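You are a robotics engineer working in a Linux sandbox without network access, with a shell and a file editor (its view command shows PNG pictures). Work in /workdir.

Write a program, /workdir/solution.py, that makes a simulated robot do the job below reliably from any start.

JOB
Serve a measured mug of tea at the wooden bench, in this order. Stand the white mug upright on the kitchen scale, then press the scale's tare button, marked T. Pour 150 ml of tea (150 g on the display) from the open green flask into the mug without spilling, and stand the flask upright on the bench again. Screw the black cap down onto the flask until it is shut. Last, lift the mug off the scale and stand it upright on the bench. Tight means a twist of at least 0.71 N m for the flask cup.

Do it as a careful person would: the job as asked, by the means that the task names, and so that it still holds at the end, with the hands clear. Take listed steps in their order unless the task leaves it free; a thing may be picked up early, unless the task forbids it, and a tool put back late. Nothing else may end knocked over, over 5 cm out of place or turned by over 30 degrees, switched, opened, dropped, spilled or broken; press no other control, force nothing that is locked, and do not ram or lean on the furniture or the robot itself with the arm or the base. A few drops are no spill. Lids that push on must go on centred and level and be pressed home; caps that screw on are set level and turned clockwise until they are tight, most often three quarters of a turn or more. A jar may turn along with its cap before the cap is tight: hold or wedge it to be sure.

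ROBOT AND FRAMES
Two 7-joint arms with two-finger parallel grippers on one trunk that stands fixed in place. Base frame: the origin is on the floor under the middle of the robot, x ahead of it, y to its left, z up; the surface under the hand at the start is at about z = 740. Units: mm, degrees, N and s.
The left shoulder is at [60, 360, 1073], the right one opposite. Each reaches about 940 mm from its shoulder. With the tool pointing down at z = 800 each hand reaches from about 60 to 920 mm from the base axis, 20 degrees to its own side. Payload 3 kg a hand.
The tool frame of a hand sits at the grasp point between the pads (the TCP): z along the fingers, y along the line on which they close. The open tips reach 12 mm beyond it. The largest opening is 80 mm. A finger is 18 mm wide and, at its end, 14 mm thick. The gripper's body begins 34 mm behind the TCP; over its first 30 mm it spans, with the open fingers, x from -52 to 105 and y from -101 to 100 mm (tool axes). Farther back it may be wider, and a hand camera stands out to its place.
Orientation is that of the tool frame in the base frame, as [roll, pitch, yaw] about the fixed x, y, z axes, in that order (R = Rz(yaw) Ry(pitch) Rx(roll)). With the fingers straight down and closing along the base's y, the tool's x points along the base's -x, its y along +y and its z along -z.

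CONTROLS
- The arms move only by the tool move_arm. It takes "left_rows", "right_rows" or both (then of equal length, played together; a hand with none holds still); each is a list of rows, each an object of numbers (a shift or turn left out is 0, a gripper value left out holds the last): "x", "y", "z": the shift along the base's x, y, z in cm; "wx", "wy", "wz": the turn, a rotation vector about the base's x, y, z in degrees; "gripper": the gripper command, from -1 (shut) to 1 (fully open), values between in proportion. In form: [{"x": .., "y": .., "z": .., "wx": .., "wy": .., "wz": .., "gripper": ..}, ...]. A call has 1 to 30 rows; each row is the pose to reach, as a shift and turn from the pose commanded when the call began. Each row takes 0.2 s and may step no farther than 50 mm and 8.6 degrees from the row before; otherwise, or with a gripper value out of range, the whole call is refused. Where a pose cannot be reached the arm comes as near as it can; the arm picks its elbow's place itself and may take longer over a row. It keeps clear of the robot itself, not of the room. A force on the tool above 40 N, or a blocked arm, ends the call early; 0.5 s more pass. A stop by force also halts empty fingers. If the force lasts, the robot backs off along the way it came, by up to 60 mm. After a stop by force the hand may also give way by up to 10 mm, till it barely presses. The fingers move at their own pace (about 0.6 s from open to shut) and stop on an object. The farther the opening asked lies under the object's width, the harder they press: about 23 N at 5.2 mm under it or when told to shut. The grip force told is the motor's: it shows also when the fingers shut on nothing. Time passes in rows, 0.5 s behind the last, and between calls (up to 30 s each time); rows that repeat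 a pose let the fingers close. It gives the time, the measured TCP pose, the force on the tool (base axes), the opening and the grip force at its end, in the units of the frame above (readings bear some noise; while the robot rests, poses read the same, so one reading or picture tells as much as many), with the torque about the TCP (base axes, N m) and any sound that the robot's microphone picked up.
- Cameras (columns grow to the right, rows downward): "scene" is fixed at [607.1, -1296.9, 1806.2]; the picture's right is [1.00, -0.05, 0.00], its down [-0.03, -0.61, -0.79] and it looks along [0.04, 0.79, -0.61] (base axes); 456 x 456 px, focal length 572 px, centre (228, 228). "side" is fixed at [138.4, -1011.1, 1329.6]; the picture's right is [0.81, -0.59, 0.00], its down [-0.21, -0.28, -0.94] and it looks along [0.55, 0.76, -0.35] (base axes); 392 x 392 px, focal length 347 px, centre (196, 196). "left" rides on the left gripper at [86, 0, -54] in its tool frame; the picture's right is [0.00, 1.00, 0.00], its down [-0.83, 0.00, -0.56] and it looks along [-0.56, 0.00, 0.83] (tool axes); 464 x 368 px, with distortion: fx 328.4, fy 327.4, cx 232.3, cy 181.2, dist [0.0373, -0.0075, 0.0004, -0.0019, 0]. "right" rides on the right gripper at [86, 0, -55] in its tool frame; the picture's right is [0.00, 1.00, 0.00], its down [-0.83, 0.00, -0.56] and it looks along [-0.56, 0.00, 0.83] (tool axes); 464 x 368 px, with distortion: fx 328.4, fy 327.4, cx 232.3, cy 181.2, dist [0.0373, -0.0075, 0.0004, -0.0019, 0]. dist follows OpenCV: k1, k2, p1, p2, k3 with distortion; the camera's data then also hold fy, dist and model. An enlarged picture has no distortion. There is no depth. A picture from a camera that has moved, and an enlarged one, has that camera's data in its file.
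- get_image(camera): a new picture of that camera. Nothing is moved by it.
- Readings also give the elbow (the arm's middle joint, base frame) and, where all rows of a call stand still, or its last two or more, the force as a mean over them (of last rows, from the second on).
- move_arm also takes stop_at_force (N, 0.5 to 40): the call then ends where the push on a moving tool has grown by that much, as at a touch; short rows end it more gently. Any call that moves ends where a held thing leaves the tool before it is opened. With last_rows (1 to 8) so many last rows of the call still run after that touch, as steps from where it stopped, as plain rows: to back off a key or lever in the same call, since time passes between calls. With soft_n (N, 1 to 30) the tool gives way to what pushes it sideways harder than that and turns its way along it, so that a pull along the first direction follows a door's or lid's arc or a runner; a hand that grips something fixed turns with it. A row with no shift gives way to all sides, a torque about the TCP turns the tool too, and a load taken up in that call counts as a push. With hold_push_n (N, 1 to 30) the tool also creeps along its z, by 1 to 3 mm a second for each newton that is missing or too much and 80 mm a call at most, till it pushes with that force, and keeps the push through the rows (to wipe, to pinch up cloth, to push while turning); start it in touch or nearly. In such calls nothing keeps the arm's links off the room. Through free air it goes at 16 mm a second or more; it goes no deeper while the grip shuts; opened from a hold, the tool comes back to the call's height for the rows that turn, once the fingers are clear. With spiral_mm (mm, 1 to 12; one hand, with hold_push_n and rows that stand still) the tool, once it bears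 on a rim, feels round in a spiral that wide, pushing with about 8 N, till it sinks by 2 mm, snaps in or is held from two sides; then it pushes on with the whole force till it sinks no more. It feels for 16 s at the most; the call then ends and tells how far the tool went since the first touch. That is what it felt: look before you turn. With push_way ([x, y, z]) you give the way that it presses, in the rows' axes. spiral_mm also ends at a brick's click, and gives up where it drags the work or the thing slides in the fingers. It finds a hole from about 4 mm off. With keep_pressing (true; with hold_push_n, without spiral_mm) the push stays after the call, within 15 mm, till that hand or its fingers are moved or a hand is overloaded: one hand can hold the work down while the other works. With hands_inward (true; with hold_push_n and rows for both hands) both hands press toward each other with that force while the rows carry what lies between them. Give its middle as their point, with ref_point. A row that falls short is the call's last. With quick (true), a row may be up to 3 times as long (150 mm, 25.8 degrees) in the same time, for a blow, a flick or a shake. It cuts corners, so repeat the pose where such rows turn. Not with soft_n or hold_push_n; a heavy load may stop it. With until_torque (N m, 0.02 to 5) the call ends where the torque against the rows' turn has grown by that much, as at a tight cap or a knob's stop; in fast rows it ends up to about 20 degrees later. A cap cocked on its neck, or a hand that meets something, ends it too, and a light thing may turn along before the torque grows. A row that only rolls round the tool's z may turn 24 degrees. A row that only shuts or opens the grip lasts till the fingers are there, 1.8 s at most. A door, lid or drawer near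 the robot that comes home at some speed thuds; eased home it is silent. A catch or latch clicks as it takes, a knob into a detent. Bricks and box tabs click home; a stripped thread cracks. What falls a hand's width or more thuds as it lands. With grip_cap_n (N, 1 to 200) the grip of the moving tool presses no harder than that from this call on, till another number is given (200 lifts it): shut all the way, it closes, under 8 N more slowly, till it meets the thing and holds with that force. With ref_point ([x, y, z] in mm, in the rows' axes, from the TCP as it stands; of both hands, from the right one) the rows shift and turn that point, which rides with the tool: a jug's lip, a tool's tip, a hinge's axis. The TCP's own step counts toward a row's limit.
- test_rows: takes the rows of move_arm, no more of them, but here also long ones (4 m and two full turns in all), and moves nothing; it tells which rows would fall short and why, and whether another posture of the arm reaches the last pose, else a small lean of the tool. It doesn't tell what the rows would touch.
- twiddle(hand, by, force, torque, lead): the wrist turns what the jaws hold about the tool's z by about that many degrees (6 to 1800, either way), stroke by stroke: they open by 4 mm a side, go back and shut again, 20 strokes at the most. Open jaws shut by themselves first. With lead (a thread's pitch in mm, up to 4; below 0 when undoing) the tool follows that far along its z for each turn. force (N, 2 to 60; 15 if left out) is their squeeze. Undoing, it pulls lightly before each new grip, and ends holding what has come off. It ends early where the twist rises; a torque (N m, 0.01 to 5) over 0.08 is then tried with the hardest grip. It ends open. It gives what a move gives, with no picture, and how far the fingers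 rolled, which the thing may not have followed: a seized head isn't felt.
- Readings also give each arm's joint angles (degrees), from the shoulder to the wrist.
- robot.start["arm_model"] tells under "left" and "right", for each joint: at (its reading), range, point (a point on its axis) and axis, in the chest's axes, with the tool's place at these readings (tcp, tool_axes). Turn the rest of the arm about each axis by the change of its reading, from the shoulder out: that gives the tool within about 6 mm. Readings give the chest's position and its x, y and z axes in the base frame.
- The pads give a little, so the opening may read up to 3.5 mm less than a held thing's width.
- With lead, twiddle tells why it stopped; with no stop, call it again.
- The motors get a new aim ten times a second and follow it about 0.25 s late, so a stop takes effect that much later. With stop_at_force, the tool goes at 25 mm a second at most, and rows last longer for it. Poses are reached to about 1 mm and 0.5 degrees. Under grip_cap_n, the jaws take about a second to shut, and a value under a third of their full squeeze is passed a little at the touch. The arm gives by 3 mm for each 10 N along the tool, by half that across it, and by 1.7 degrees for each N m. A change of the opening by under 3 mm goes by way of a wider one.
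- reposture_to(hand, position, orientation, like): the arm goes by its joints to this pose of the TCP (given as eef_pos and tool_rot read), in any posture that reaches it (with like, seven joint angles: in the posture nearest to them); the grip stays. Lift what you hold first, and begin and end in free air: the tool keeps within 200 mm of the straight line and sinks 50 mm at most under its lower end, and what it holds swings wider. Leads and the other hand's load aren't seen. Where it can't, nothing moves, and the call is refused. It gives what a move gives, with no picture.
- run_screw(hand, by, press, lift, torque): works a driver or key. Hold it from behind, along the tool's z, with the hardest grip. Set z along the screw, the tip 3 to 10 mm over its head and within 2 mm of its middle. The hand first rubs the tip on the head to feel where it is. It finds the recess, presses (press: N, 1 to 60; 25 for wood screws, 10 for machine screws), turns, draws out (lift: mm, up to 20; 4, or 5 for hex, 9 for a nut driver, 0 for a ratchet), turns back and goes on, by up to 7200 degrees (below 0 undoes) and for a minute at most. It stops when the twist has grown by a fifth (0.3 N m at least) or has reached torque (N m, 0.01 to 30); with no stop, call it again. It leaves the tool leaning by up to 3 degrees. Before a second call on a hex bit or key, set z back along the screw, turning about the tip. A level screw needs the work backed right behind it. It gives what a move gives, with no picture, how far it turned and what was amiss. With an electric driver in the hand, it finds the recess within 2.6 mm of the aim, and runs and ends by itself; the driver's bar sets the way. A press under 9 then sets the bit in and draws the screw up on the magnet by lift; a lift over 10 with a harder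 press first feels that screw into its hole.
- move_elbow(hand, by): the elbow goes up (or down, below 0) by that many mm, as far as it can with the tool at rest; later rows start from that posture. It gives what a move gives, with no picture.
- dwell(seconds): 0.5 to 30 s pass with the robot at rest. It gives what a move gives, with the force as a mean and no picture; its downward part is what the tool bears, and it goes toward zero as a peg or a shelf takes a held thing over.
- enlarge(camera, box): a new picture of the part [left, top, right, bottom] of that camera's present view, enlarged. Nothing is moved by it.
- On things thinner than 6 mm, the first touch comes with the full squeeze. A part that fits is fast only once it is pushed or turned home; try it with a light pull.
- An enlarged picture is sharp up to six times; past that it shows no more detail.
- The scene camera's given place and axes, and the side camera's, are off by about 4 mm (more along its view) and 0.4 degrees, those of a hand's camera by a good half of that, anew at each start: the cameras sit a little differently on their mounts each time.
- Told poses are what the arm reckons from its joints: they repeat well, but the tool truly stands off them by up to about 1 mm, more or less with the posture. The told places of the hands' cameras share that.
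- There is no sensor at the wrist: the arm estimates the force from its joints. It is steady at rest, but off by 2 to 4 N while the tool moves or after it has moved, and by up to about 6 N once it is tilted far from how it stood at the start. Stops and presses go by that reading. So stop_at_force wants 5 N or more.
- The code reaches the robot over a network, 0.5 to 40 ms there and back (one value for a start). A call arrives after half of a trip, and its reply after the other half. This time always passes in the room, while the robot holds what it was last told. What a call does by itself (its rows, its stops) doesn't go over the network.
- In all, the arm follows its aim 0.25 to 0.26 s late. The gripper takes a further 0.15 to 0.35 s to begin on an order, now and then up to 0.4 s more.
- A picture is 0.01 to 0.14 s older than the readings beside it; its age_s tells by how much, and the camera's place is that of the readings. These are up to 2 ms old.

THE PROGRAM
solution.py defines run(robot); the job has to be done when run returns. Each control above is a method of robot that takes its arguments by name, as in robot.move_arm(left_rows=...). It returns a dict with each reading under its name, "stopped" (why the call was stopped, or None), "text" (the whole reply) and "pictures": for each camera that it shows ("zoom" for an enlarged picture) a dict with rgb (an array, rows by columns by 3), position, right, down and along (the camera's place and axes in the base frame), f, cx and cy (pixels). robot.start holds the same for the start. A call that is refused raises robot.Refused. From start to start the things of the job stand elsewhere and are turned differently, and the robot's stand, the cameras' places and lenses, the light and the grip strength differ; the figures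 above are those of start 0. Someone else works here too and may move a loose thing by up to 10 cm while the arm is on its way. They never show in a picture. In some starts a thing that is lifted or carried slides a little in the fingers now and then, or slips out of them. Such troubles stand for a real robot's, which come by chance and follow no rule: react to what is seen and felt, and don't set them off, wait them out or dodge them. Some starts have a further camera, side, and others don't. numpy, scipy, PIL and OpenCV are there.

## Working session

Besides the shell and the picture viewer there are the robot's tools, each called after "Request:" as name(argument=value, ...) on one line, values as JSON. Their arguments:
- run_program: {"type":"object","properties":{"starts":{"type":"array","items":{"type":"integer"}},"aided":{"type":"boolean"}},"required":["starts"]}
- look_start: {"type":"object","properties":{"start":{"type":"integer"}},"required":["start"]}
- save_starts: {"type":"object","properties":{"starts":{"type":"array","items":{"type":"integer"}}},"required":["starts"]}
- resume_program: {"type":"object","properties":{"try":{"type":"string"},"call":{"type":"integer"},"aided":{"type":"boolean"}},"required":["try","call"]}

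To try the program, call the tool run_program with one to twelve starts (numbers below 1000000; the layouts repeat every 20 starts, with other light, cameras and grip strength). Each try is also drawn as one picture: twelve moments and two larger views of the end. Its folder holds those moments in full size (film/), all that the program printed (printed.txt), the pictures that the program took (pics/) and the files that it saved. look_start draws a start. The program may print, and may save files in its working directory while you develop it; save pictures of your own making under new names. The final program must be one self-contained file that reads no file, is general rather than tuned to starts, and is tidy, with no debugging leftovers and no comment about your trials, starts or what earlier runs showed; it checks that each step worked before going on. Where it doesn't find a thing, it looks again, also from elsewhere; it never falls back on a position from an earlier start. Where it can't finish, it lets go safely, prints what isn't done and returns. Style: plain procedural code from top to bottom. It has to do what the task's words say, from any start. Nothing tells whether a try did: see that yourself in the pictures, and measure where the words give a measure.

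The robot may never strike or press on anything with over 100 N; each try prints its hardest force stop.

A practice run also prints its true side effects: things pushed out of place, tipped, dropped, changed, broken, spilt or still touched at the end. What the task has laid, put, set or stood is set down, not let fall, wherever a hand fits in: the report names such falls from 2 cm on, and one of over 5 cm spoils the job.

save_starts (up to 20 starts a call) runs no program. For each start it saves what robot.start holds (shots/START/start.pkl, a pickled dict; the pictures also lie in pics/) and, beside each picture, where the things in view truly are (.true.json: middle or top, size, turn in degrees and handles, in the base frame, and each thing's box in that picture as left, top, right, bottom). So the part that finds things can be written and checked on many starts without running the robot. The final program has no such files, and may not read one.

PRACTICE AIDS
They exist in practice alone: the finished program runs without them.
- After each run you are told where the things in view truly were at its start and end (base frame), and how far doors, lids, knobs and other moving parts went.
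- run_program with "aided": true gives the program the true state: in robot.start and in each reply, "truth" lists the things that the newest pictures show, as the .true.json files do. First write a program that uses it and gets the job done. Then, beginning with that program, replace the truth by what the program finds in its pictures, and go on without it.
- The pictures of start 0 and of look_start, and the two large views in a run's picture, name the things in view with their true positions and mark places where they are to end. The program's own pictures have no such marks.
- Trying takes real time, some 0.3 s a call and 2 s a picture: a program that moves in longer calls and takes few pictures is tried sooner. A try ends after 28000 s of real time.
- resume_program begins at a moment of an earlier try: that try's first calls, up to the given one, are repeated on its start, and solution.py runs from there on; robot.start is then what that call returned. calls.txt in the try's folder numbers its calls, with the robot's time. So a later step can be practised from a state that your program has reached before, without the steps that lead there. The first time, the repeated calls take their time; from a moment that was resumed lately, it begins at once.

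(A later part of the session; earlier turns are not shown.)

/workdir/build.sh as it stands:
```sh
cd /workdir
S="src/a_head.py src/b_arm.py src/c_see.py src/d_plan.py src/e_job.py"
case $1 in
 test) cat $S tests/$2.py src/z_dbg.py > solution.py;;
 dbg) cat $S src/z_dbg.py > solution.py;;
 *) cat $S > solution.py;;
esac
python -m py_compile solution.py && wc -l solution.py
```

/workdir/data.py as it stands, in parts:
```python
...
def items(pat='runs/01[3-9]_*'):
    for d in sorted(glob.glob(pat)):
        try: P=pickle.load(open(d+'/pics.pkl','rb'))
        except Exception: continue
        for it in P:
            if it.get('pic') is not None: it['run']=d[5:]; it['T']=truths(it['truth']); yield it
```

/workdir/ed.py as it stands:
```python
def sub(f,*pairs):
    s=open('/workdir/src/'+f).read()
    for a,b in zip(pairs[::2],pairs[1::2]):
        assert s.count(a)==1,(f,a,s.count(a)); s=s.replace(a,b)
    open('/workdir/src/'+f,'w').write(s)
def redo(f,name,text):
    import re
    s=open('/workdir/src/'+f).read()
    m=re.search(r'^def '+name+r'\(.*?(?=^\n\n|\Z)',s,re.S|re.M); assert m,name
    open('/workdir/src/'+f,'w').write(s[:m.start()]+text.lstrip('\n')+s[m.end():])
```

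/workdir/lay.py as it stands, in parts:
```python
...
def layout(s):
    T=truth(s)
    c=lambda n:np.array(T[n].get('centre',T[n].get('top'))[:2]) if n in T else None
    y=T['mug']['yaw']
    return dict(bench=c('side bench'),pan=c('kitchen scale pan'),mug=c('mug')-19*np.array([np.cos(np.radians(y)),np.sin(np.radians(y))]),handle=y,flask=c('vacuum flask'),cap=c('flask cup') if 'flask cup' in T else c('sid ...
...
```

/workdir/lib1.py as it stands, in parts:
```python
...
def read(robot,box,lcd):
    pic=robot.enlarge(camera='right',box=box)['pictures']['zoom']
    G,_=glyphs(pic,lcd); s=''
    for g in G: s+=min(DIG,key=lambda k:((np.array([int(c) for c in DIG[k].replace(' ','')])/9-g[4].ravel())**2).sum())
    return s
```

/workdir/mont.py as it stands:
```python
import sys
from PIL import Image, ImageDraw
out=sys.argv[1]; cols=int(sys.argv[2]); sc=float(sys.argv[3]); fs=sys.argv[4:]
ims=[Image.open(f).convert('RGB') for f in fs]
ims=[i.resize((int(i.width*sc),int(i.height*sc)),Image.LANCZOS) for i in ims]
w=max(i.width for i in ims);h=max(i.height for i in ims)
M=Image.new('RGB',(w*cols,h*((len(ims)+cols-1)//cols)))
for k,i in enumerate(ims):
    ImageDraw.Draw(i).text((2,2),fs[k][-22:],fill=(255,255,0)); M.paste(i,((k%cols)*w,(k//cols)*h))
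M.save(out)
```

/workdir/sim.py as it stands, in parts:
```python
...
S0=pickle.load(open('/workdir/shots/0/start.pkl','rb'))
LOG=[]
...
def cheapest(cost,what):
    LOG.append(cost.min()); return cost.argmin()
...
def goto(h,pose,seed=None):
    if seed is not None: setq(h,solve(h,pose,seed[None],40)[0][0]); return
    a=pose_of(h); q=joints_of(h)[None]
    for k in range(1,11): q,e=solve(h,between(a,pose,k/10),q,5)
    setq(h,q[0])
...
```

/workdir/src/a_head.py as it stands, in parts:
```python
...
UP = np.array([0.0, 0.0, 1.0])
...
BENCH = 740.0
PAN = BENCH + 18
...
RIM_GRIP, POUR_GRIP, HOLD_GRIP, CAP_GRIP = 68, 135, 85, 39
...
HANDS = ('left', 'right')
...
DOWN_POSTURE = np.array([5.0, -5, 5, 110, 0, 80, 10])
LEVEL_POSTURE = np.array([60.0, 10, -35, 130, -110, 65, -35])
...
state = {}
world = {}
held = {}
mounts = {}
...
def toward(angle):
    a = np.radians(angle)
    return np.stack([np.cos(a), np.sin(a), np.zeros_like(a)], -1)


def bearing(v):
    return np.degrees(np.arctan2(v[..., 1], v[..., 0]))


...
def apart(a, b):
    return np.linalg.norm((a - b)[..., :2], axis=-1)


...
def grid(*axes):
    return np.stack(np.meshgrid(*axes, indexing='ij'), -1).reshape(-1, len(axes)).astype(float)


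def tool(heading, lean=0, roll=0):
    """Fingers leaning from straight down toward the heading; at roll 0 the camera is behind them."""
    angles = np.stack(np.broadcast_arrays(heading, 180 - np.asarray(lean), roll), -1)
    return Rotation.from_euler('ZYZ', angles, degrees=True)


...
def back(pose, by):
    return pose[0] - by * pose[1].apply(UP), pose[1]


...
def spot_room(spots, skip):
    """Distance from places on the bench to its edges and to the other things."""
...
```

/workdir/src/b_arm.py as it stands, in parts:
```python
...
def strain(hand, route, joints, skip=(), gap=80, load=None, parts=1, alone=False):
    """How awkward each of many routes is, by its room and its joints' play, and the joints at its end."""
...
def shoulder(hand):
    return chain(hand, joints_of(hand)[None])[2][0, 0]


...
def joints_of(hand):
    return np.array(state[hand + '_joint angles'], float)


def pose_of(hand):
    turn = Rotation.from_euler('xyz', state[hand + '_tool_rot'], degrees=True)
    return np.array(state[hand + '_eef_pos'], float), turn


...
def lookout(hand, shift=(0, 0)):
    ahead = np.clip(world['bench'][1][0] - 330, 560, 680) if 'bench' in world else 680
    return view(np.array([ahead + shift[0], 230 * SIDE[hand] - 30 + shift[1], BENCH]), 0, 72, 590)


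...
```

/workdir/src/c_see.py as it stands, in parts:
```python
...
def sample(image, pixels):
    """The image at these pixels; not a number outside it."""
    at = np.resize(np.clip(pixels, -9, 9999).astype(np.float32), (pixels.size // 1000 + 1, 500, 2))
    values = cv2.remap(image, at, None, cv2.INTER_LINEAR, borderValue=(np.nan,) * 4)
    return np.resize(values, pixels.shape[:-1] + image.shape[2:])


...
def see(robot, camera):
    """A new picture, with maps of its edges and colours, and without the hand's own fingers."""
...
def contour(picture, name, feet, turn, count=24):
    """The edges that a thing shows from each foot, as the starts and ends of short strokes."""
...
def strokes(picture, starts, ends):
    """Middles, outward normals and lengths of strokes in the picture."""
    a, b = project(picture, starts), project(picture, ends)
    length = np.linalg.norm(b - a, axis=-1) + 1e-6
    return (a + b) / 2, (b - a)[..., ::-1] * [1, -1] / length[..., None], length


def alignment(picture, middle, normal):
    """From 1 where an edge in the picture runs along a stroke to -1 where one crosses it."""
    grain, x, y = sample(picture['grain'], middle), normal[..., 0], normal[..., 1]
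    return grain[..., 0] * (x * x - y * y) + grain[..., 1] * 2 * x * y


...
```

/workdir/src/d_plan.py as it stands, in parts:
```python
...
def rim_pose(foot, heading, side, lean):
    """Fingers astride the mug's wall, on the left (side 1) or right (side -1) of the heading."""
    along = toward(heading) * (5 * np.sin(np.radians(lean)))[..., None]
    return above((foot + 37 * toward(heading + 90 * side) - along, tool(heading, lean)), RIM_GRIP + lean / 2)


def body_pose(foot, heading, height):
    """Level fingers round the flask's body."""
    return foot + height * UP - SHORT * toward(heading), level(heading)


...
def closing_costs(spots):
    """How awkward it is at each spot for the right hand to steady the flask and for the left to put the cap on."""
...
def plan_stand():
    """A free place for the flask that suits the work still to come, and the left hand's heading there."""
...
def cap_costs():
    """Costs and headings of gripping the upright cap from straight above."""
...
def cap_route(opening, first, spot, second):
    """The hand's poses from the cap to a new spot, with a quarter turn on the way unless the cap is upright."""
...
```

```bash
cd /workdir; cat > t40.py <<'EOF'
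from sim import *
import sys
var=sys.argv[1]
if var!='old': exec(open(var).read())
z=lambda p,h=BENCH:np.r_[p,h].astype(float)
def stand():
    goto('left',body_pose(world['flask'],bearing(world['flask']-shoulder('left'))+40,POUR_GRIP+45),LEVEL_POSTURE)
    LOG.clear(); f,_=plan_stand(); ok=LOG[-1]<100
    goto('left',lookout('left'),DOWN_POSTURE)
    if ok: world['flask']=f
    return ok
def case(k):
    r=np.random.default_rng(k); L=layout(k%20); state.update(S0)
    world.update({'scale':z(L['pan'],PAN),'scale turn':0,'mug':z(L['pan'],PAN),'handle':L['handle'],'flask':z(L['pan']+[-20,150]),'cap':z(L['cap']),'bench':(L['bench']-[285,585],L['bench']+[285,585])})
    for h in HANDS: goto(h,lookout(h),DOWN_POSTURE)
    stand()
    while 1:
        p=world['cap']+r.uniform()*(world['flask']-world['cap'])+np.r_[r.normal(0,90,2),0]
        if spot_room(p[None],('cap',))[0]>45: break
    world['cap']=p; op=UP if k%2 else toward(r.uniform(-180,180)); s=''
    if closing_costs(world['flask'][None])[0]>14: s+='F' if stand() else 'f'
    for n in range(7):
        if op[2]<0 and cap_costs()[0].min()<30: return True,s
        LOG.clear(); first,goal,second=plan_cap_move(op); s+=' %s%d'%('U' if op[2]>0 else 'D' if op[2]<0 else 'L',min(LOG[0],999))
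        if LOG[0]>100: return False,s+' cap %s flask %s op %d'%(world['cap'][:2].round(),world['flask'][:2],bearing(op))
        op=toward(second) if op[2]>0 else -UP if op[2]<0 or toward(first)@op>0 else UP
        world['cap']=goal
    return False,s+' cap %s flask %s'%(world['cap'][:2].round(),world['flask'][:2])
t=time.time(); R=[case(k) for k in range(int(sys.argv[2]))]
for k,(ok,s) in enumerate(R):
    if not ok: print(k,s)
print(var,sum(ok for ok,_ in R),'of',len(R),'moves',sum(s.count(' ') for ok,s in R if ok),'%.0fs'%(time.time()-t))
EOF
cat > v1.py <<'EOF'
def plan_cap_move(opening):
    """The heading for picking up the stray cap, a free spot for it, and the heading there."""
    ahead = bearing(world['cap'] - shoulder('left'))
    firsts = ahead + np.arange(-150, 61, 30) if opening[2] else bearing(opening) + np.arange(-360, 361, 180)
    seconds = (-30, 0, 30) if opening[2] < 0 else (-130, -110, -90)
    spots = grid(range(440, 741, 60), range(40, 521, 60), [BENCH])
    spot_costs = (np.maximum(170 - spot_room(spots, ('cap',)), 0) / 20) ** 2 + apart(spots, world['cap']) / 80
    index, first, second = grid(spot_costs.argsort()[:20], firsts[abs(firsts - ahead + 55) < 165], seconds).T
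    goals = spots[index.astype(int)]
    second += bearing(goals - shoulder('left'))
    route = cap_route(opening, first, goals, second)
    spin = [(pose_of('left')[0] + 0 * goals, tool(part * first)) for part in (0, 0.5, 1)]
    picking, joints = strain('left', spin + [back(route[0], 110), route[0]], joints_of('left'), ('cap',), parts=3)
    putting, _ = strain('left', route[1:] + [back(route[-1], 80)], joints, ('cap',), load='cap', parts=3)
    if opening[2] > 0:
        # An upturned cap only comes to lie on its side, and has to be picked up once more from there.
        again = goals + 40 * UP, tool(second, 28)
        spin = [(spin[0][0], tool(part * second)) for part in (0, 0.5, 1)]
        putting += strain('left', spin + [back(again, 110), again], joints_of('left'), ('cap',), parts=3)[0]
    wrong_way = toward(first) @ opening < -0.5
    best = cheapest((picking + putting) / 2 + spot_costs[index.astype(int)] + 40 * wrong_way, 'move the cap')
    return first[best], goals[best], second[best]
EOF
export OMP_NUM_THREADS=1 OPENBLAS_NUM_THREADS=1; (timeout 200 python t40.py old 60 > o_old.txt 2>&1 &  timeout 200 python t40.py v1.py 60 > o_v1.txt 2>&1; wait); cat o_old.txt o_v1.txt
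```

```text
7  U107 cap [740. 305.] flask [520. 160.] op 0
9 F U4 L44 U3 L44 U3 L44 U3 cap [740. 160.] flask [600. 320.]
17 F U3 L52 U4 L52 U4 L52 U4 cap [740. 220.] flask [580. 340.]
37 F U4 L52 U4 L52 U4 L52 U4 cap [740. 220.] flask [580. 340.]
old 56 of 60 moves 112 171s
```

```bash
cd /workdir; python - <<'EOF'
s=open('t40.py').read()
i=s.index('t=time.time(); R=')
s=s[:i]+'''t=time.time(); n=0; K=eval(sys.argv[2])
for k in K:
    ok,s=case(k); n+=ok; print(k,'ok' if ok else 'FAIL',s,flush=True)
print(var,n,'of',len(K),'%.0fs'%(time.time()-t))
'''
open('t40.py','w').write(s)
EOF
export OMP_NUM_THREADS=1 OPENBLAS_NUM_THREADS=1; (timeout 170 python t40.py v1.py "[7,9,17,37]+list(range(1,60,4))" > o_a.txt 2>&1 &  timeout 170 python t40.py v1.py "list(range(3,60,4))+list(range(0,20,2))" > o_b.txt 2>&1; wait); cat o_a.txt o_b.txt | paste - - -
```

```text
7 ok  U16 L9	9 ok F U6 L1	17 ok F U7 L1
37 ok F U7 L1	1 ok F U6 L1	5 ok  U6 L2
9 ok F U6 L1	13 ok  U6 L3	17 ok F U7 L1
21 ok F U6 L1	25 ok F U5 L1	29 ok  U6 L2
33 ok F U6 L2	37 ok F U7 L1	41 ok  U7 L1
45 ok F U6 L1	49 ok  U7 L2	53 ok  U6 L2
57 ok  U13 L9	v1.py 19 of 19 79s	3 ok F U6 L1
7 ok  U16 L9	11 ok  U6 L2	15 ok  U5 L1
19 ok  U6 L3	23 ok F U6 L2	27 ok F U14 L5
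31 ok F U6 L2	35 ok  U5 L1	39 ok F U6 L3
43 ok F U6 L1	47 ok F U16 L6	51 ok F U7 L3
55 ok  U6 L1	59 ok  U6 L3	0 ok F L3
2 ok F L2	4 ok F L3	6 ok F L43 U4 L1
8 ok  L3	10 ok  L45 U5 L3	12 ok  L3
14 ok F L43 U5 L1	16 ok  L12	18 ok  L3
v1.py 25 of 25 81s		
```

```bash
cd /workdir; python - <<'EOF'
from ed import *
redo('d_plan.py','plan_cap_move',open('v1.py').read())
EOF
sh build.sh final; awk 'length>120' solution.py; diff final_v2.py solution.py; cp solution.py final_v3.py
export OMP_NUM_THREADS=1 OPENBLAS_NUM_THREADS=1; (timeout 170 python t40.py old "range(60,100)" > o_a.txt 2>&1 &  timeout 170 python t40.py old "range(100,140)" > o_b.txt 2>&1; wait); grep -h -v " ok " o_a.txt o_b.txt; cat o_a.txt o_b.txt | grep -c " ok "
```

```text
1305 solution.py
881c881
<     index, first, second = grid(spot_costs.argsort()[:12], firsts[abs(firsts - ahead + 55) < 165], seconds).T
---
>     index, first, second = grid(spot_costs.argsort()[:20], firsts[abs(firsts - ahead + 55) < 165], seconds).T
887a888,892
>     if opening[2] > 0:
>         # An upturned cap only comes to lie on its side, and has to be picked up once more from there.
>         again = goals + 40 * UP, tool(second, 28)
>         spin = [(spin[0][0], tool(part * second)) for part in (0, 0.5, 1)]
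>         putting += strain('left', spin + [back(again, 110), again], joints_of('left'), ('cap',), parts=3)[0]
82 FAIL F L790 cap [812. 160.] flask [560. 160.] op 172
old 39 of 40 167s
128 FAIL  L162 cap [725. 178.] flask [540.  60.] op 151
old 39 of 40 166s
78
```

Request:
run_program(starts=[171,176,177,178,179,180,181,182,183,184,185,186])

```text
start 171: the program ran to its end; ended at 459 s after 380 calls; force stops 0; side effects: none; picture: runs/038_start171/film.png
truly, at the start (base frame, mm): mug middle [668.0, -366.0, 787.0], turned 116.0 degrees; kitchen scale pan top [712.0, -50.0, 758.0], turned -90.0 degrees; kitchen scale tare button middle [608.0, -105.0, 759.0], slid to -0.0 (shut 0.0, open 2.0); vacuum flask middle [722.0, 329.0, 866.0], turned -33.0 degrees; side bench top [740.0, 0.0, 740.0], turned 90.0 degrees
truly, at the end (base frame, mm): mug middle [703.0, -276.0, 787.0], turned 161.0 degrees; kitchen scale pan top [712.0, -50.0, 758.0], turned -90.0 degrees; kitchen scale tare button middle [608.0, -105.0, 759.0], slid to -0.0 (shut 0.0, open 2.0); vacuum flask middle [542.0, 102.0, 866.0], turned -76.0 degrees; side bench top [740.0, 0.0, 740.0], turned 90.0 degrees; flask cup middle [542.0, 102.0, 972.0], turned 57.0 degrees
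truly, parts that move: kitchen scale tare button slides from 0 (shut) to 2 (open) mm: -0 at the start, -0 to 1.5 on the way, -0 at the end
While trying to screw the cap on: the cap has slipped out of the fingers.
While trying to stand the mug on the bench: the mug has slid in the fingers.
Done: 154 g of tea served, flask shut.

start 176: the program ran to its end; ended at 328 s after 288 calls; force stops 0; side effects: none; picture: runs/038_start176/film.png
truly, at the start (base frame, mm): mug middle [736.0, -317.0, 787.0], turned -61.0 degrees; kitchen scale pan top [686.0, 0.0, 758.0], turned -90.0 degrees; kitchen scale tare button middle [582.0, -55.0, 759.0], slid to -0.0 (shut 0.0, open 2.0); vacuum flask middle [466.0, 37.0, 866.0], turned 100.0 degrees; side bench top [690.0, 50.0, 740.0], turned 90.0 degrees; flask cup middle [570.0, 350.0, 773.0], turned 90.0 degrees; kitchen scale middle [668.0, 0.0, 749.0], turned -90.0 degrees
truly, at the end (base frame, mm): mug middle [739.0, -240.0, 787.0], turned -7.0 degrees; kitchen scale pan top [686.0, 0.0, 758.0], turned -90.0 degrees; kitchen scale tare button middle [582.0, -55.0, 759.0], slid to -0.0 (shut 0.0, open 2.0); vacuum flask middle [480.0, 142.0, 866.0], turned 112.0 degrees; side bench top [690.0, 50.0, 740.0], turned 90.0 degrees; flask cup middle [480.0, 142.0, 972.0], turned 70.0 degrees
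truly, parts that move: kitchen scale tare button slides from 0 (shut) to 2 (open) mm: -0 at the start, -0 to 1.7 on the way, -0 at the end
While trying to stand the mug on the scale: the mug has moved by 74 mm.
Done: 152 g of tea served, flask shut.

start 177: the program ran to its end; ended at 294 s after 275 calls; force stops 0; side effects: none; picture: runs/038_start177/film.png
truly, at the start (base frame, mm): mug middle [556.0, -386.0, 787.0], turned 47.0 degrees; kitchen scale pan top [720.0, -50.0, 758.0], turned -90.0 degrees; kitchen scale tare button middle [616.0, -105.0, 759.0], slid to -0.0 (shut 0.0, open 2.0); vacuum flask middle [615.0, 201.0, 866.0], turned 78.0 degrees; side bench top [790.0, 0.0, 740.0], turned 90.0 degrees; flask cup middle [670.0, 300.0, 773.0], turned 90.0 degrees
truly, at the end (base frame, mm): mug middle [737.0, -276.0, 787.0], turned 20.0 degrees; kitchen scale pan top [720.0, -50.0, 758.0], turned -90.0 degrees; kitchen scale tare button middle [616.0, -105.0, 759.0], slid to -0.0 (shut 0.0, open 2.0); vacuum flask middle [582.0, 122.0, 866.0], turned 63.0 degrees; side bench top [790.0, 0.0, 740.0], turned 90.0 degrees; flask cup middle [582.0, 122.0, 972.0], turned 80.0 degrees
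truly, parts that move: kitchen scale tare button slides from 0 (shut) to 2 (open) mm: -0 at the start, -0 to 1.5 on the way, -0 at the end
Done: 148 g of tea served, flask shut.

start 178: the program ran to its end; ended at 298 s after 269 calls; force stops 0; side effects: none; picture: runs/038_start178/film.png
truly, at the start (base frame, mm): mug middle [665.0, -400.0, 787.0], turned -73.0 degrees; kitchen scale pan top [848.0, -118.0, 758.0], turned -90.0 degrees; kitchen scale tare button middle [744.0, -173.0, 759.0], slid to -0.0 (shut 0.0, open 2.0); vacuum flask middle [558.0, 151.0, 866.0], turned 151.0 degrees; side bench top [790.0, 50.0, 740.0], turned 90.0 degrees
truly, at the end (base frame, mm): mug middle [778.0, -363.0, 787.0], turned -19.0 degrees; kitchen scale pan top [848.0, -118.0, 758.0], turned -90.0 degrees; kitchen scale tare button middle [744.0, -173.0, 759.0], slid to -0.0 (shut 0.0, open 2.0); vacuum flask middle [661.0, 99.0, 866.0], turned 146.0 degrees; side bench top [790.0, 50.0, 740.0], turned 90.0 degrees; flask cup middle [661.0, 99.0, 972.0], turned 77.0 degrees
truly, parts that move: kitchen scale tare button slides from 0 (shut) to 2 (open) mm: -0 at the start, -0 to 1.4 on the way, -0 at the end
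Done: 151 g of tea served, flask shut.

start 179: the program ran to its end; ended at 300 s after 277 calls; force stops 0; side effects: none; picture: runs/038_start179/film.png
truly, at the start (base frame, mm): mug middle [717.0, -350.0, 787.0], turned -68.0 degrees; kitchen scale pan top [686.0, -50.0, 758.0], turned -90.0 degrees; kitchen scale tare button middle [582.0, -105.0, 759.0], slid to -0.0 (shut 0.0, open 2.0); vacuum flask middle [545.0, 385.0, 866.0], turned 154.0 degrees; side bench top [540.0, 0.0, 740.0], turned 90.0 degrees; flask cup middle [420.0, 300.0, 773.0], turned 90.0 degrees
truly, at the end (base frame, mm): mug middle [697.0, -280.0, 787.0], turned -5.0 degrees; kitchen scale pan top [686.0, -50.0, 758.0], turned -90.0 degrees; kitchen scale tare button middle [582.0, -105.0, 759.0], slid to -0.0 (shut 0.0, open 2.0); vacuum flask middle [501.0, 101.0, 866.0], turned 108.0 degrees; side bench top [540.0, 0.0, 740.0], turned 90.0 degrees; flask cup middle [501.0, 101.0, 972.0], turned 123.0 degrees
truly, parts that move: kitchen scale tare button slides from 0 (shut) to 2 (open) mm: -0 at the start, -0 to 1.5 on the way, -0 at the end
Done: 149 g of tea served, flask shut.

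start 180: the program ran to its end; ended at 564 s after 411 calls; force stops 0; side effects: none; picture: runs/038_start180/film.png
truly, at the start (base frame, mm): mug middle [518.0, -269.0, 787.0], turned -147.0 degrees; kitchen scale pan top [798.0, -2.0, 758.0], turned -90.0 degrees; kitchen scale tare button middle [694.0, -57.0, 759.0], slid to -0.0 (shut 0.0, open 2.0); vacuum flask middle [779.0, 238.0, 866.0], turned 141.0 degrees; side bench top [740.0, 0.0, 740.0], turned 90.0 degrees; flask cup middle [620.0, 300.0, 773.0], turned 90.0 degrees
truly, at the end (base frame, mm): mug middle [743.0, -244.0, 787.0], turned -159.0 degrees; kitchen scale pan top [798.0, -2.0, 758.0], turned -90.0 degrees; kitchen scale tare button middle [694.0, -57.0, 759.0], slid to -0.0 (shut 0.0, open 2.0); vacuum flask middle [541.0, 100.0, 866.0], turned 131.0 degrees; side bench top [740.0, 0.0, 740.0], turned 90.0 degrees; flask cup middle [541.0, 100.0, 972.0], turned 76.0 degrees
truly, parts that move: kitchen scale tare button slides from 0 (shut) to 2 (open) mm: -0 at the start, -0 to 1.4 on the way, -0 at the end
While trying to stand the mug on the scale: the mug has moved by 64 mm.
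While trying to stand the mug on the scale: the mug has slid in the fingers.
While trying to stand the mug on the bench: the mug has slid in the fingers.
While trying to stand the mug on the bench: the mug has slid in the fingers.
While trying to stand the mug on the bench: the mug has slid in the fingers.
While trying to stand the mug on the bench: the mug has slid in the fingers.
Done: 152 g of tea served, flask shut.

start 181: the program ran to its end; ended at 299 s after 280 calls; force stops 0; side effects: none; picture: runs/038_start181/film.png
truly, at the start (base frame, mm): mug middle [697.0, -223.0, 787.0], turned 100.0 degrees; kitchen scale pan top [913.0, -50.0, 758.0], turned -90.0 degrees; kitchen scale tare button middle [809.0, -105.0, 759.0], slid to -0.0 (shut 0.0, open 2.0); vacuum flask middle [688.0, 105.0, 866.0], turned 50.0 degrees; side bench top [790.0, 0.0, 740.0], turned 90.0 degrees; flask cup middle [670.0, 300.0, 773.0], turned 90.0 degrees
truly, at the end (base frame, mm): mug middle [762.0, -265.0, 787.0], turned 82.0 degrees; kitchen scale pan top [913.0, -50.0, 758.0], turned -90.0 degrees; kitchen scale tare button middle [809.0, -105.0, 759.0], slid to -0.0 (shut 0.0, open 2.0); vacuum flask middle [601.0, 79.0, 866.0], turned 38.0 degrees; side bench top [790.0, 0.0, 740.0], turned 90.0 degrees; flask cup middle [601.0, 79.0, 972.0], turned 76.0 degrees
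truly, parts that move: kitchen scale tare button slides from 0 (shut) to 2 (open) mm: -0 at the start, -0 to 1.5 on the way, -0 at the end
Done: 152 g of tea served, flask shut.

start 182: the program ran to its end; ended at 301 s after 280 calls; force stops 0; side effects: none; picture: runs/038_start182/film.png
truly, at the start (base frame, mm): mug middle [634.0, -425.0, 787.0], turned -111.0 degrees; kitchen scale pan top [607.0, -100.0, 758.0], turned -90.0 degrees; kitchen scale tare button middle [503.0, -155.0, 759.0], slid to -0.0 (shut 0.0, open 2.0); vacuum flask middle [563.0, 118.0, 866.0], turned 141.0 degrees; side bench top [740.0, -50.0, 740.0], turned 90.0 degrees
truly, at the end (base frame, mm): mug middle [656.0, -325.0, 787.0], turned -22.0 degrees; kitchen scale pan top [607.0, -100.0, 758.0], turned -90.0 degrees; kitchen scale tare button middle [503.0, -155.0, 759.0], slid to -0.0 (shut 0.0, open 2.0); vacuum flask middle [720.0, 58.0, 866.0], turned 121.0 degrees; side bench top [740.0, -50.0, 740.0], turned 90.0 degrees; flask cup middle [720.0, 58.0, 972.0], turned 147.0 degrees
truly, parts that move: kitchen scale tare button slides from 0 (shut) to 2 (open) mm: -0 at the start, -0 to 1.6 on the way, -0 at the end
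Done: 150 g of tea served, flask shut.

start 183: the program ran to its end; ended at 299 s after 272 calls; force stops 0; side effects: none; picture: runs/038_start183/film.png
truly, at the start (base frame, mm): mug middle [793.0, -385.0, 787.0], turned -132.0 degrees; kitchen scale pan top [904.0, -100.0, 758.0], turned -90.0 degrees; kitchen scale tare button middle [800.0, -155.0, 759.0], slid to -0.0 (shut 0.0, open 2.0); vacuum flask middle [689.0, -26.0, 866.0], turned -163.0 degrees; side bench top [790.0, -50.0, 740.0], turned 90.0 degrees; flask cup middle [670.0, 250.0, 773.0], turned 90.0 degrees
truly, at the end (base frame, mm): mug middle [761.0, -335.0, 787.0], turned -83.0 degrees; kitchen scale pan top [904.0, -100.0, 758.0], turned -90.0 degrees; kitchen scale tare button middle [800.0, -155.0, 759.0], slid to -0.0 (shut 0.0, open 2.0); vacuum flask middle [601.0, 39.0, 866.0], turned -168.0 degrees; side bench top [790.0, -50.0, 740.0], turned 90.0 degrees; flask cup middle [601.0, 39.0, 972.0], turned 80.0 degrees
truly, parts that move: kitchen scale tare button slides from 0 (shut) to 2 (open) mm: -0 at the start, -0 to 1.5 on the way, -0 at the end
Done: 150 g of tea served, flask shut.

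start 184: the program ran to its end; ended at 333 s after 288 calls; force stops 0; side effects: none; picture: runs/038_start184/film.png
truly, at the start (base frame, mm): mug middle [632.0, -248.0, 787.0], turned -167.0 degrees; kitchen scale pan top [848.0, -104.0, 758.0], turned -90.0 degrees; kitchen scale tare button middle [744.0, -159.0, 759.0], slid to -0.0 (shut 0.0, open 2.0); vacuum flask middle [910.0, 166.0, 866.0], turned -107.0 degrees; side bench top [790.0, 0.0, 740.0], turned 90.0 degrees
truly, at the end (base frame, mm): mug middle [743.0, -316.0, 787.0], turned 161.0 degrees; kitchen scale pan top [848.0, -104.0, 758.0], turned -90.0 degrees; kitchen scale tare button middle [744.0, -159.0, 759.0], slid to -0.0 (shut 0.0, open 2.0); vacuum flask middle [600.0, 82.0, 866.0], turned -123.0 degrees; side bench top [790.0, 0.0, 740.0], turned 90.0 degrees; flask cup middle [600.0, 82.0, 972.0], turned 79.0 degrees
truly, parts that move: kitchen scale tare button slides from 0 (shut) to 2 (open) mm: -0 at the start, -0 to 1.4 on the way, -0 at the end
While trying to stand the mug on the bench: the mug has slid in the fingers.
Done: 152 g of tea served, flask shut.

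start 185: the program ran to its end; ended at 304 s after 277 calls; force stops 0; side effects: none; picture: runs/038_start185/film.png
truly, at the start (base frame, mm): mug middle [535.0, -341.0, 787.0], turned 52.0 degrees; kitchen scale pan top [798.0, -165.0, 758.0], turned -90.0 degrees; kitchen scale tare button middle [694.0, -220.0, 759.0], slid to -0.0 (shut 0.0, open 2.0); vacuum flask middle [507.0, 217.0, 866.0], turned 15.0 degrees; side bench top [740.0, -50.0, 740.0], turned 90.0 degrees; flask cup middle [620.0, 250.0, 773.0], turned 90.0 degrees
truly, at the end (base frame, mm): mug middle [777.0, -399.0, 787.0], turned 9.0 degrees; kitchen scale pan top [798.0, -165.0, 758.0], turned -90.0 degrees; kitchen scale tare button middle [694.0, -220.0, 759.0], slid to -0.0 (shut 0.0, open 2.0); vacuum flask middle [541.0, 20.0, 866.0], turned -20.0 degrees; side bench top [740.0, -50.0, 740.0], turned 90.0 degrees; flask cup middle [541.0, 20.0, 972.0], turned 78.0 degrees
truly, parts that move: kitchen scale tare button slides from 0 (shut) to 2 (open) mm: -0 at the start, -0 to 1.4 on the way, -0 at the end
Done: 152 g of tea served, flask shut.

start 186: the program ran to its end; ended at 444 s after 365 calls; force stops 0; side effects: none; picture: runs/038_start186/film.png
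truly, at the start (base frame, mm): mug middle [514.0, -222.0, 787.0], turned -127.0 degrees; kitchen scale pan top [739.0, -150.0, 758.0], turned -90.0 degrees; kitchen scale tare button middle [635.0, -205.0, 759.0], slid to -0.0 (shut 0.0, open 2.0); vacuum flask middle [688.0, 50.0, 866.0], turned -159.0 degrees; side bench top [540.0, -100.0, 740.0], turned 90.0 degrees; flask cup middle [420.0, 200.0, 773.0], turned 90.0 degrees
truly, at the end (base frame, mm): mug middle [667.0, -391.0, 787.0], turned 141.0 degrees; kitchen scale pan top [739.0, -150.0, 758.0], turned -90.0 degrees; kitchen scale tare button middle [635.0, -205.0, 759.0], slid to -0.0 (shut 0.0, open 2.0); vacuum flask middle [514.0, 1.0, 866.0], turned 178.0 degrees; side bench top [540.0, -100.0, 740.0], turned 90.0 degrees; flask cup middle [514.0, 1.0, 972.0], turned 77.0 degrees
truly, parts that move: kitchen scale tare button slides from 0 (shut) to 2 (open) mm: -0 at the start, -0 to 1.5 on the way, -0 at the end
While trying to stand the mug on the scale: the mug has slid in the fingers.
While trying to screw the cap on: the cap has slipped out of the fingers.
Done: 149 g of tea served, flask shut.
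```

View /workdir/runs/038_start180/film.png

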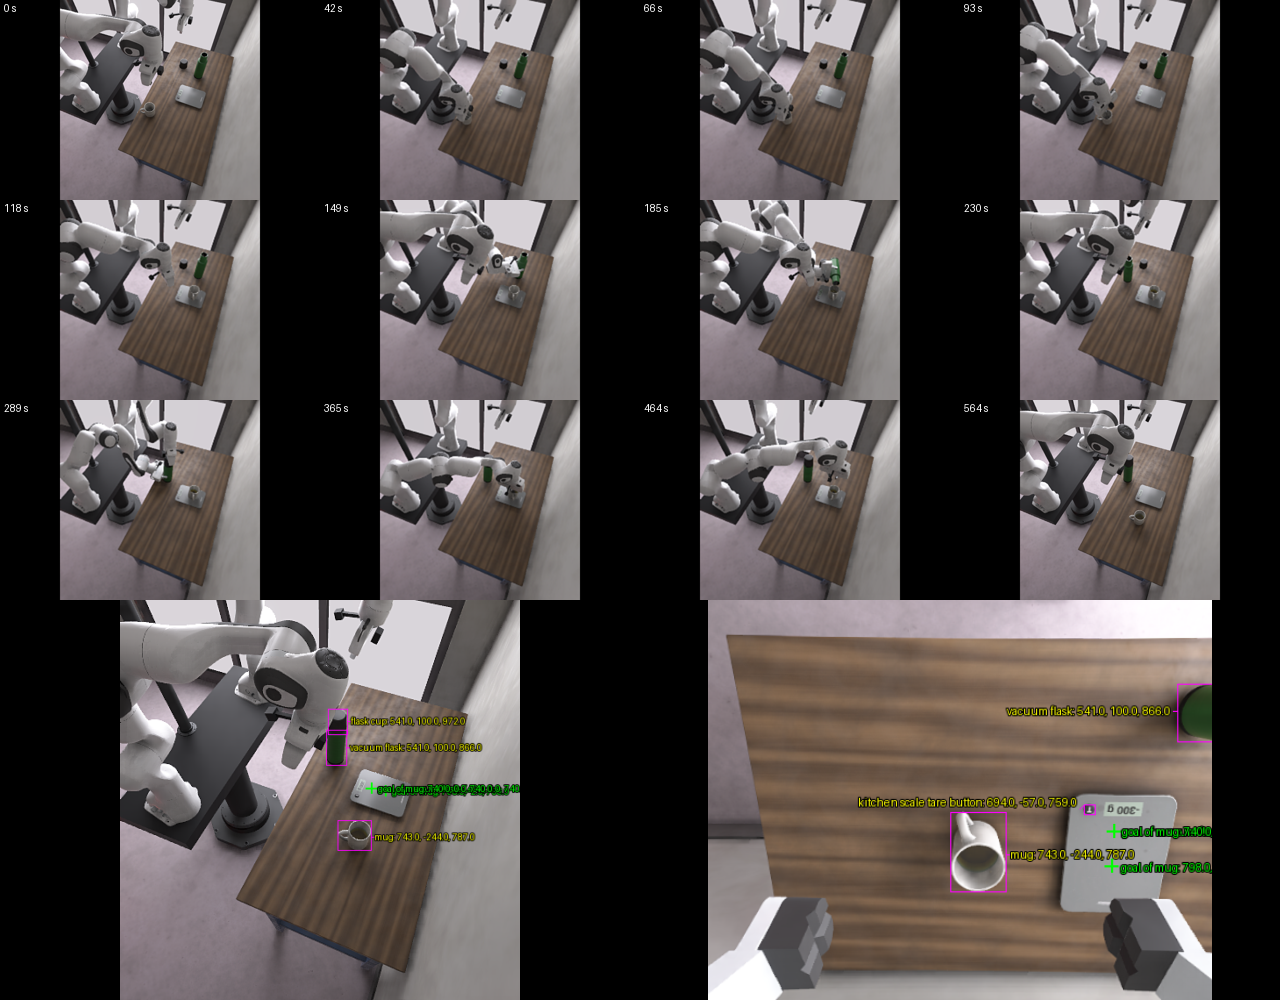

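```bash
cd /workdir; P=runs/038_start180/pics; python mont.py m180.png 7 0.4 $(ls $P/*_right.png | tail -42); cmp solution.py final_v3.py && echo same
```

```text
same
```

View /workdir/m180.png

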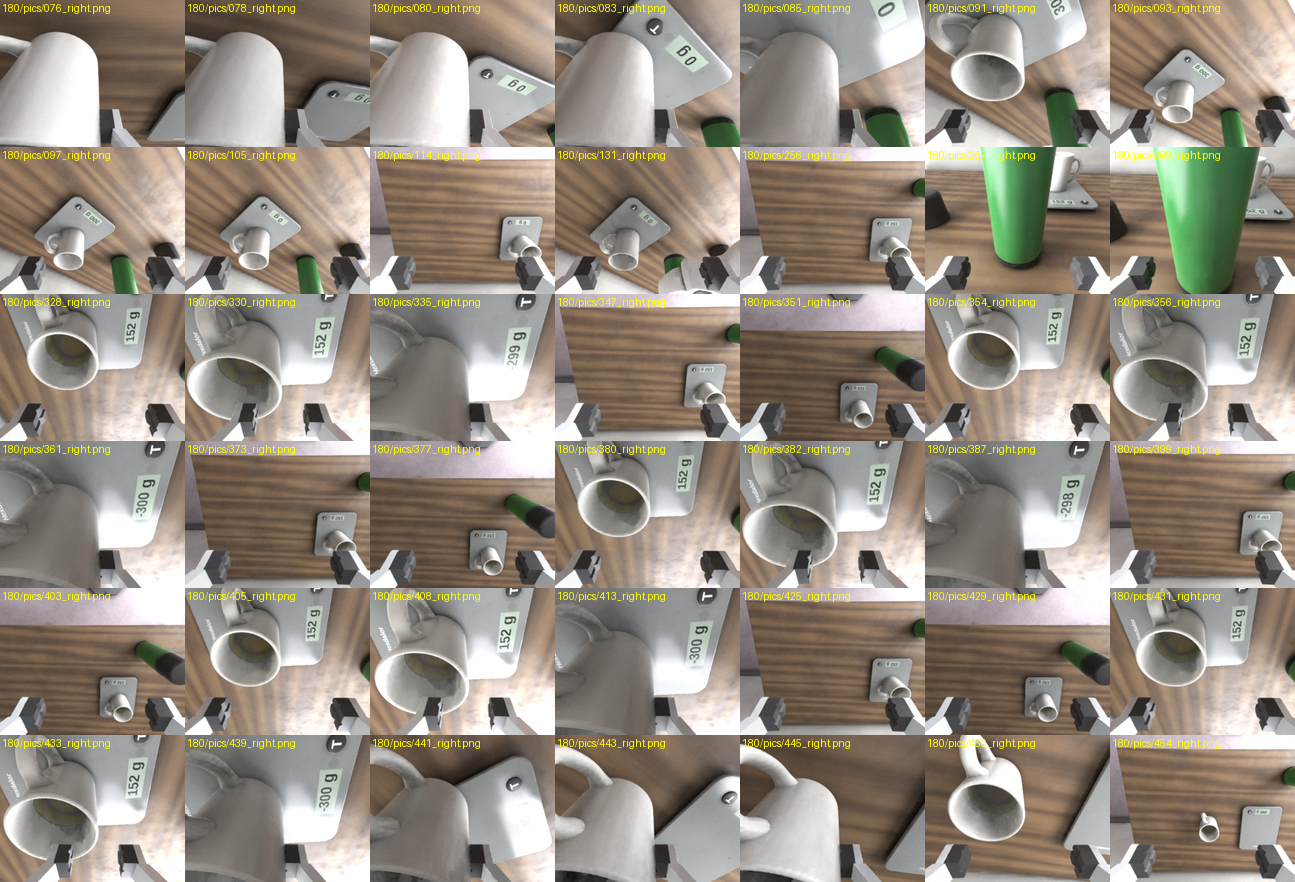

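```bash
cd /workdir; cat > t41.py <<'EOF'
import sys,glob,json,pickle,warnings
warnings.simplefilter('ignore')
from PIL import Image
exec(open('final_v3.py').read())
C=np.array([[0,1,0],[-0.83,0,-0.56],[-0.56,0,0.83]]); C=C/np.linalg.norm(C,axis=1)[:,None]
class R:
    def get_image(s,camera): return dict(text='',stopped=None,pictures={camera:s.p})
rb=R()
def load(f):
    j=json.load(open(f[:-4]+'.json')); p={k:np.array(v) if isinstance(v,list) else v for k,v in j.items()}
    T=Rotation.from_matrix(np.array([p['right'],p['down'],p['along']]).T@C)
    return p,T,p['position']-T.apply([86,0,-55])
def variants(picture):
    side = held['home'][1].apply([0, 1, 0]); name='mug'
    offsets = grid(np.arange(-3, 56, 1.5), range(-3, 4), np.arange(-4.5, 5, 1.5))
    feet = held['foot'] + offsets @ [-UP, side, np.cross(side, UP)]
    middle, normal, length = strokes(picture, *contour(picture, name, feet, 0))
    inside, outside = (sample(picture['colour'][name], middle + by * normal) for by in (-8, 8))
    along = alignment(picture, middle, normal)
    length = np.minimum(length, 40) * np.isfinite(along); o=[]
    for c in (inside-outside, np.maximum(inside-outside,0)):
        scores = np.nansum(length * (along + 1.5 * c), 1) / (length.sum(1) + 800) - 0.002 * (offsets[:, 1:] ** 2).sum(1)
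        o.append((scores.max(),offsets[scores.argmax(),0]))
    return o
for d in sys.argv[1:]:
    mounts.clear(); out=[]
    for n,f in enumerate(sorted(glob.glob(d+'/pics/*_right.png'))[1:]):
        p,T,place=load(f); z=T.apply(UP); lean=np.degrees(np.arccos(-z[2]))
        if n and (lean>40 or not 838<place[2]-lean/2<855): continue
        p['rgb']=np.array(Image.open(f).convert('RGB')); rb.p=p; held.clear()
        state.update({'right_eef_pos':place,'right_tool_rot':T.as_euler('xyz',degrees=True),'right_grip_width':5 if n else 80})
        pic=see(rb,'right')
        if not n: continue
        h=bearing(-T.apply([1,0,0])); best=None
        for s in (1,-1):
            held.update(home=(place,T),foot=place-rim_pose(np.zeros(3),h,s,np.array(lean))[0])
            o=variants(pic)
            if best is None or o[1][0]>best[1][0]: best=o
        out.append((f[-13:-10],best))
    print(d[-3:],'n',len(out),'min %.2f/%.2f'%(min(o[0][0] for _,o in out),min(o[1][0] for _,o in out)),'; '.join('%s %.2f@%.0f|%.2f@%.0f'%(n,*o[0],*o[1]) for n,o in out if o[0][0]<0.2 or max(o[0][1],o[1][1])>6),flush=True)
EOF
export OMP_NUM_THREADS=1 OPENBLAS_NUM_THREADS=1; (timeout 100 python t41.py runs/038_start18* runs/038_start17* > o_a.txt 2>&1 & timeout 100 python t41.py runs/037_start175 runs/037_start16* runs/033_start15* > o_b.txt 2>&1; wait); cat o_a.txt o_b.txt
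```

```text
180 n 20 min 0.08/0.21 044 0.17@38|0.22@38; 335 0.08@0|0.21@2; 361 0.09@2|0.22@2; 387 0.09@2|0.22@2; 413 0.09@0|0.24@0; 439 0.12@2|0.25@2
181 n 10 min 0.20/0.27 012 0.24@50|0.43@52; 027 0.20@44|0.27@46; 296 0.23@42|0.28@44
182 n 9 min 0.38/0.39 
183 n 9 min 0.23/0.35 
184 n 9 min 0.14/0.14 285 0.14@15|0.14@15
185 n 9 min 0.38/0.38 
186 n 10 min 0.23/0.23 022 0.36@14|0.36@14
171 n 11 min 0.26/0.27 384 0.50@21|0.50@21; 413 0.75@8|0.75@8
176 n 8 min 0.40/0.40 
177 n 10 min 0.38/0.38 
178 n 9 min 0.43/0.44 
179 n 9 min 0.37/0.37 
175 n 11 min 0.28/0.28 319 0.60@21|0.60@21
164 n 8 min 0.26/0.26 
165 n 9 min 0.37/0.37 
166 n 8 min 0.25/0.25 
167 n 9 min 0.23/0.23 
168 n 10 min 0.41/0.42 
169 n 9 min 0.32/0.32 
152 n 9 min 0.22/0.22 
153 n 9 min 0.31/0.31 
154 n 9 min 0.38/0.38 
155 n 9 min 0.30/0.30 
156 n 9 min 0.46/0.46 
157 n 10 min 0.32/0.32 
158 n 9 min 0.39/0.39 
159 n 9 min 0.41/0.41 
```

```bash
cd /workdir; python - <<'EOF'
from ed import *
sub('c_see.py', """    along = alignment(picture, middle, normal)
    length = np.minimum(length, 40) * np.isfinite(along)
    scores = np.nansum(length * (along + 1.5 * (inside - outside)), 1) / (length.sum(1) + 800)
""", """    # In the hand's shade, the white mug may be darker than what lies behind it.
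    contrast = np.maximum(inside - outside, 0 if name == 'mug' else -1)
    along = alignment(picture, middle, normal)
    length = np.minimum(length, 40) * np.isfinite(along)
    scores = np.nansum(length * (along + 1.5 * contrast), 1) / (length.sum(1) + 800)
""")
EOF
sh build.sh final; awk 'length>120' solution.py; diff final_v3.py solution.py; cp solution.py final_v4.py; grep -n "open(\|truth\|pickle" solution.py
```

```text
1307 solution.py
694a695,696
>     # In the hand's shade, the white mug may be darker than what lies behind it.
>     contrast = np.maximum(inside - outside, 0 if name == 'mug' else -1)
697c699
<     scores = np.nansum(length * (along + 1.5 * (inside - outside)), 1) / (length.sum(1) + 800)
---
>     scores = np.nansum(length * (along + 1.5 * contrast), 1) / (length.sum(1) + 800)
```

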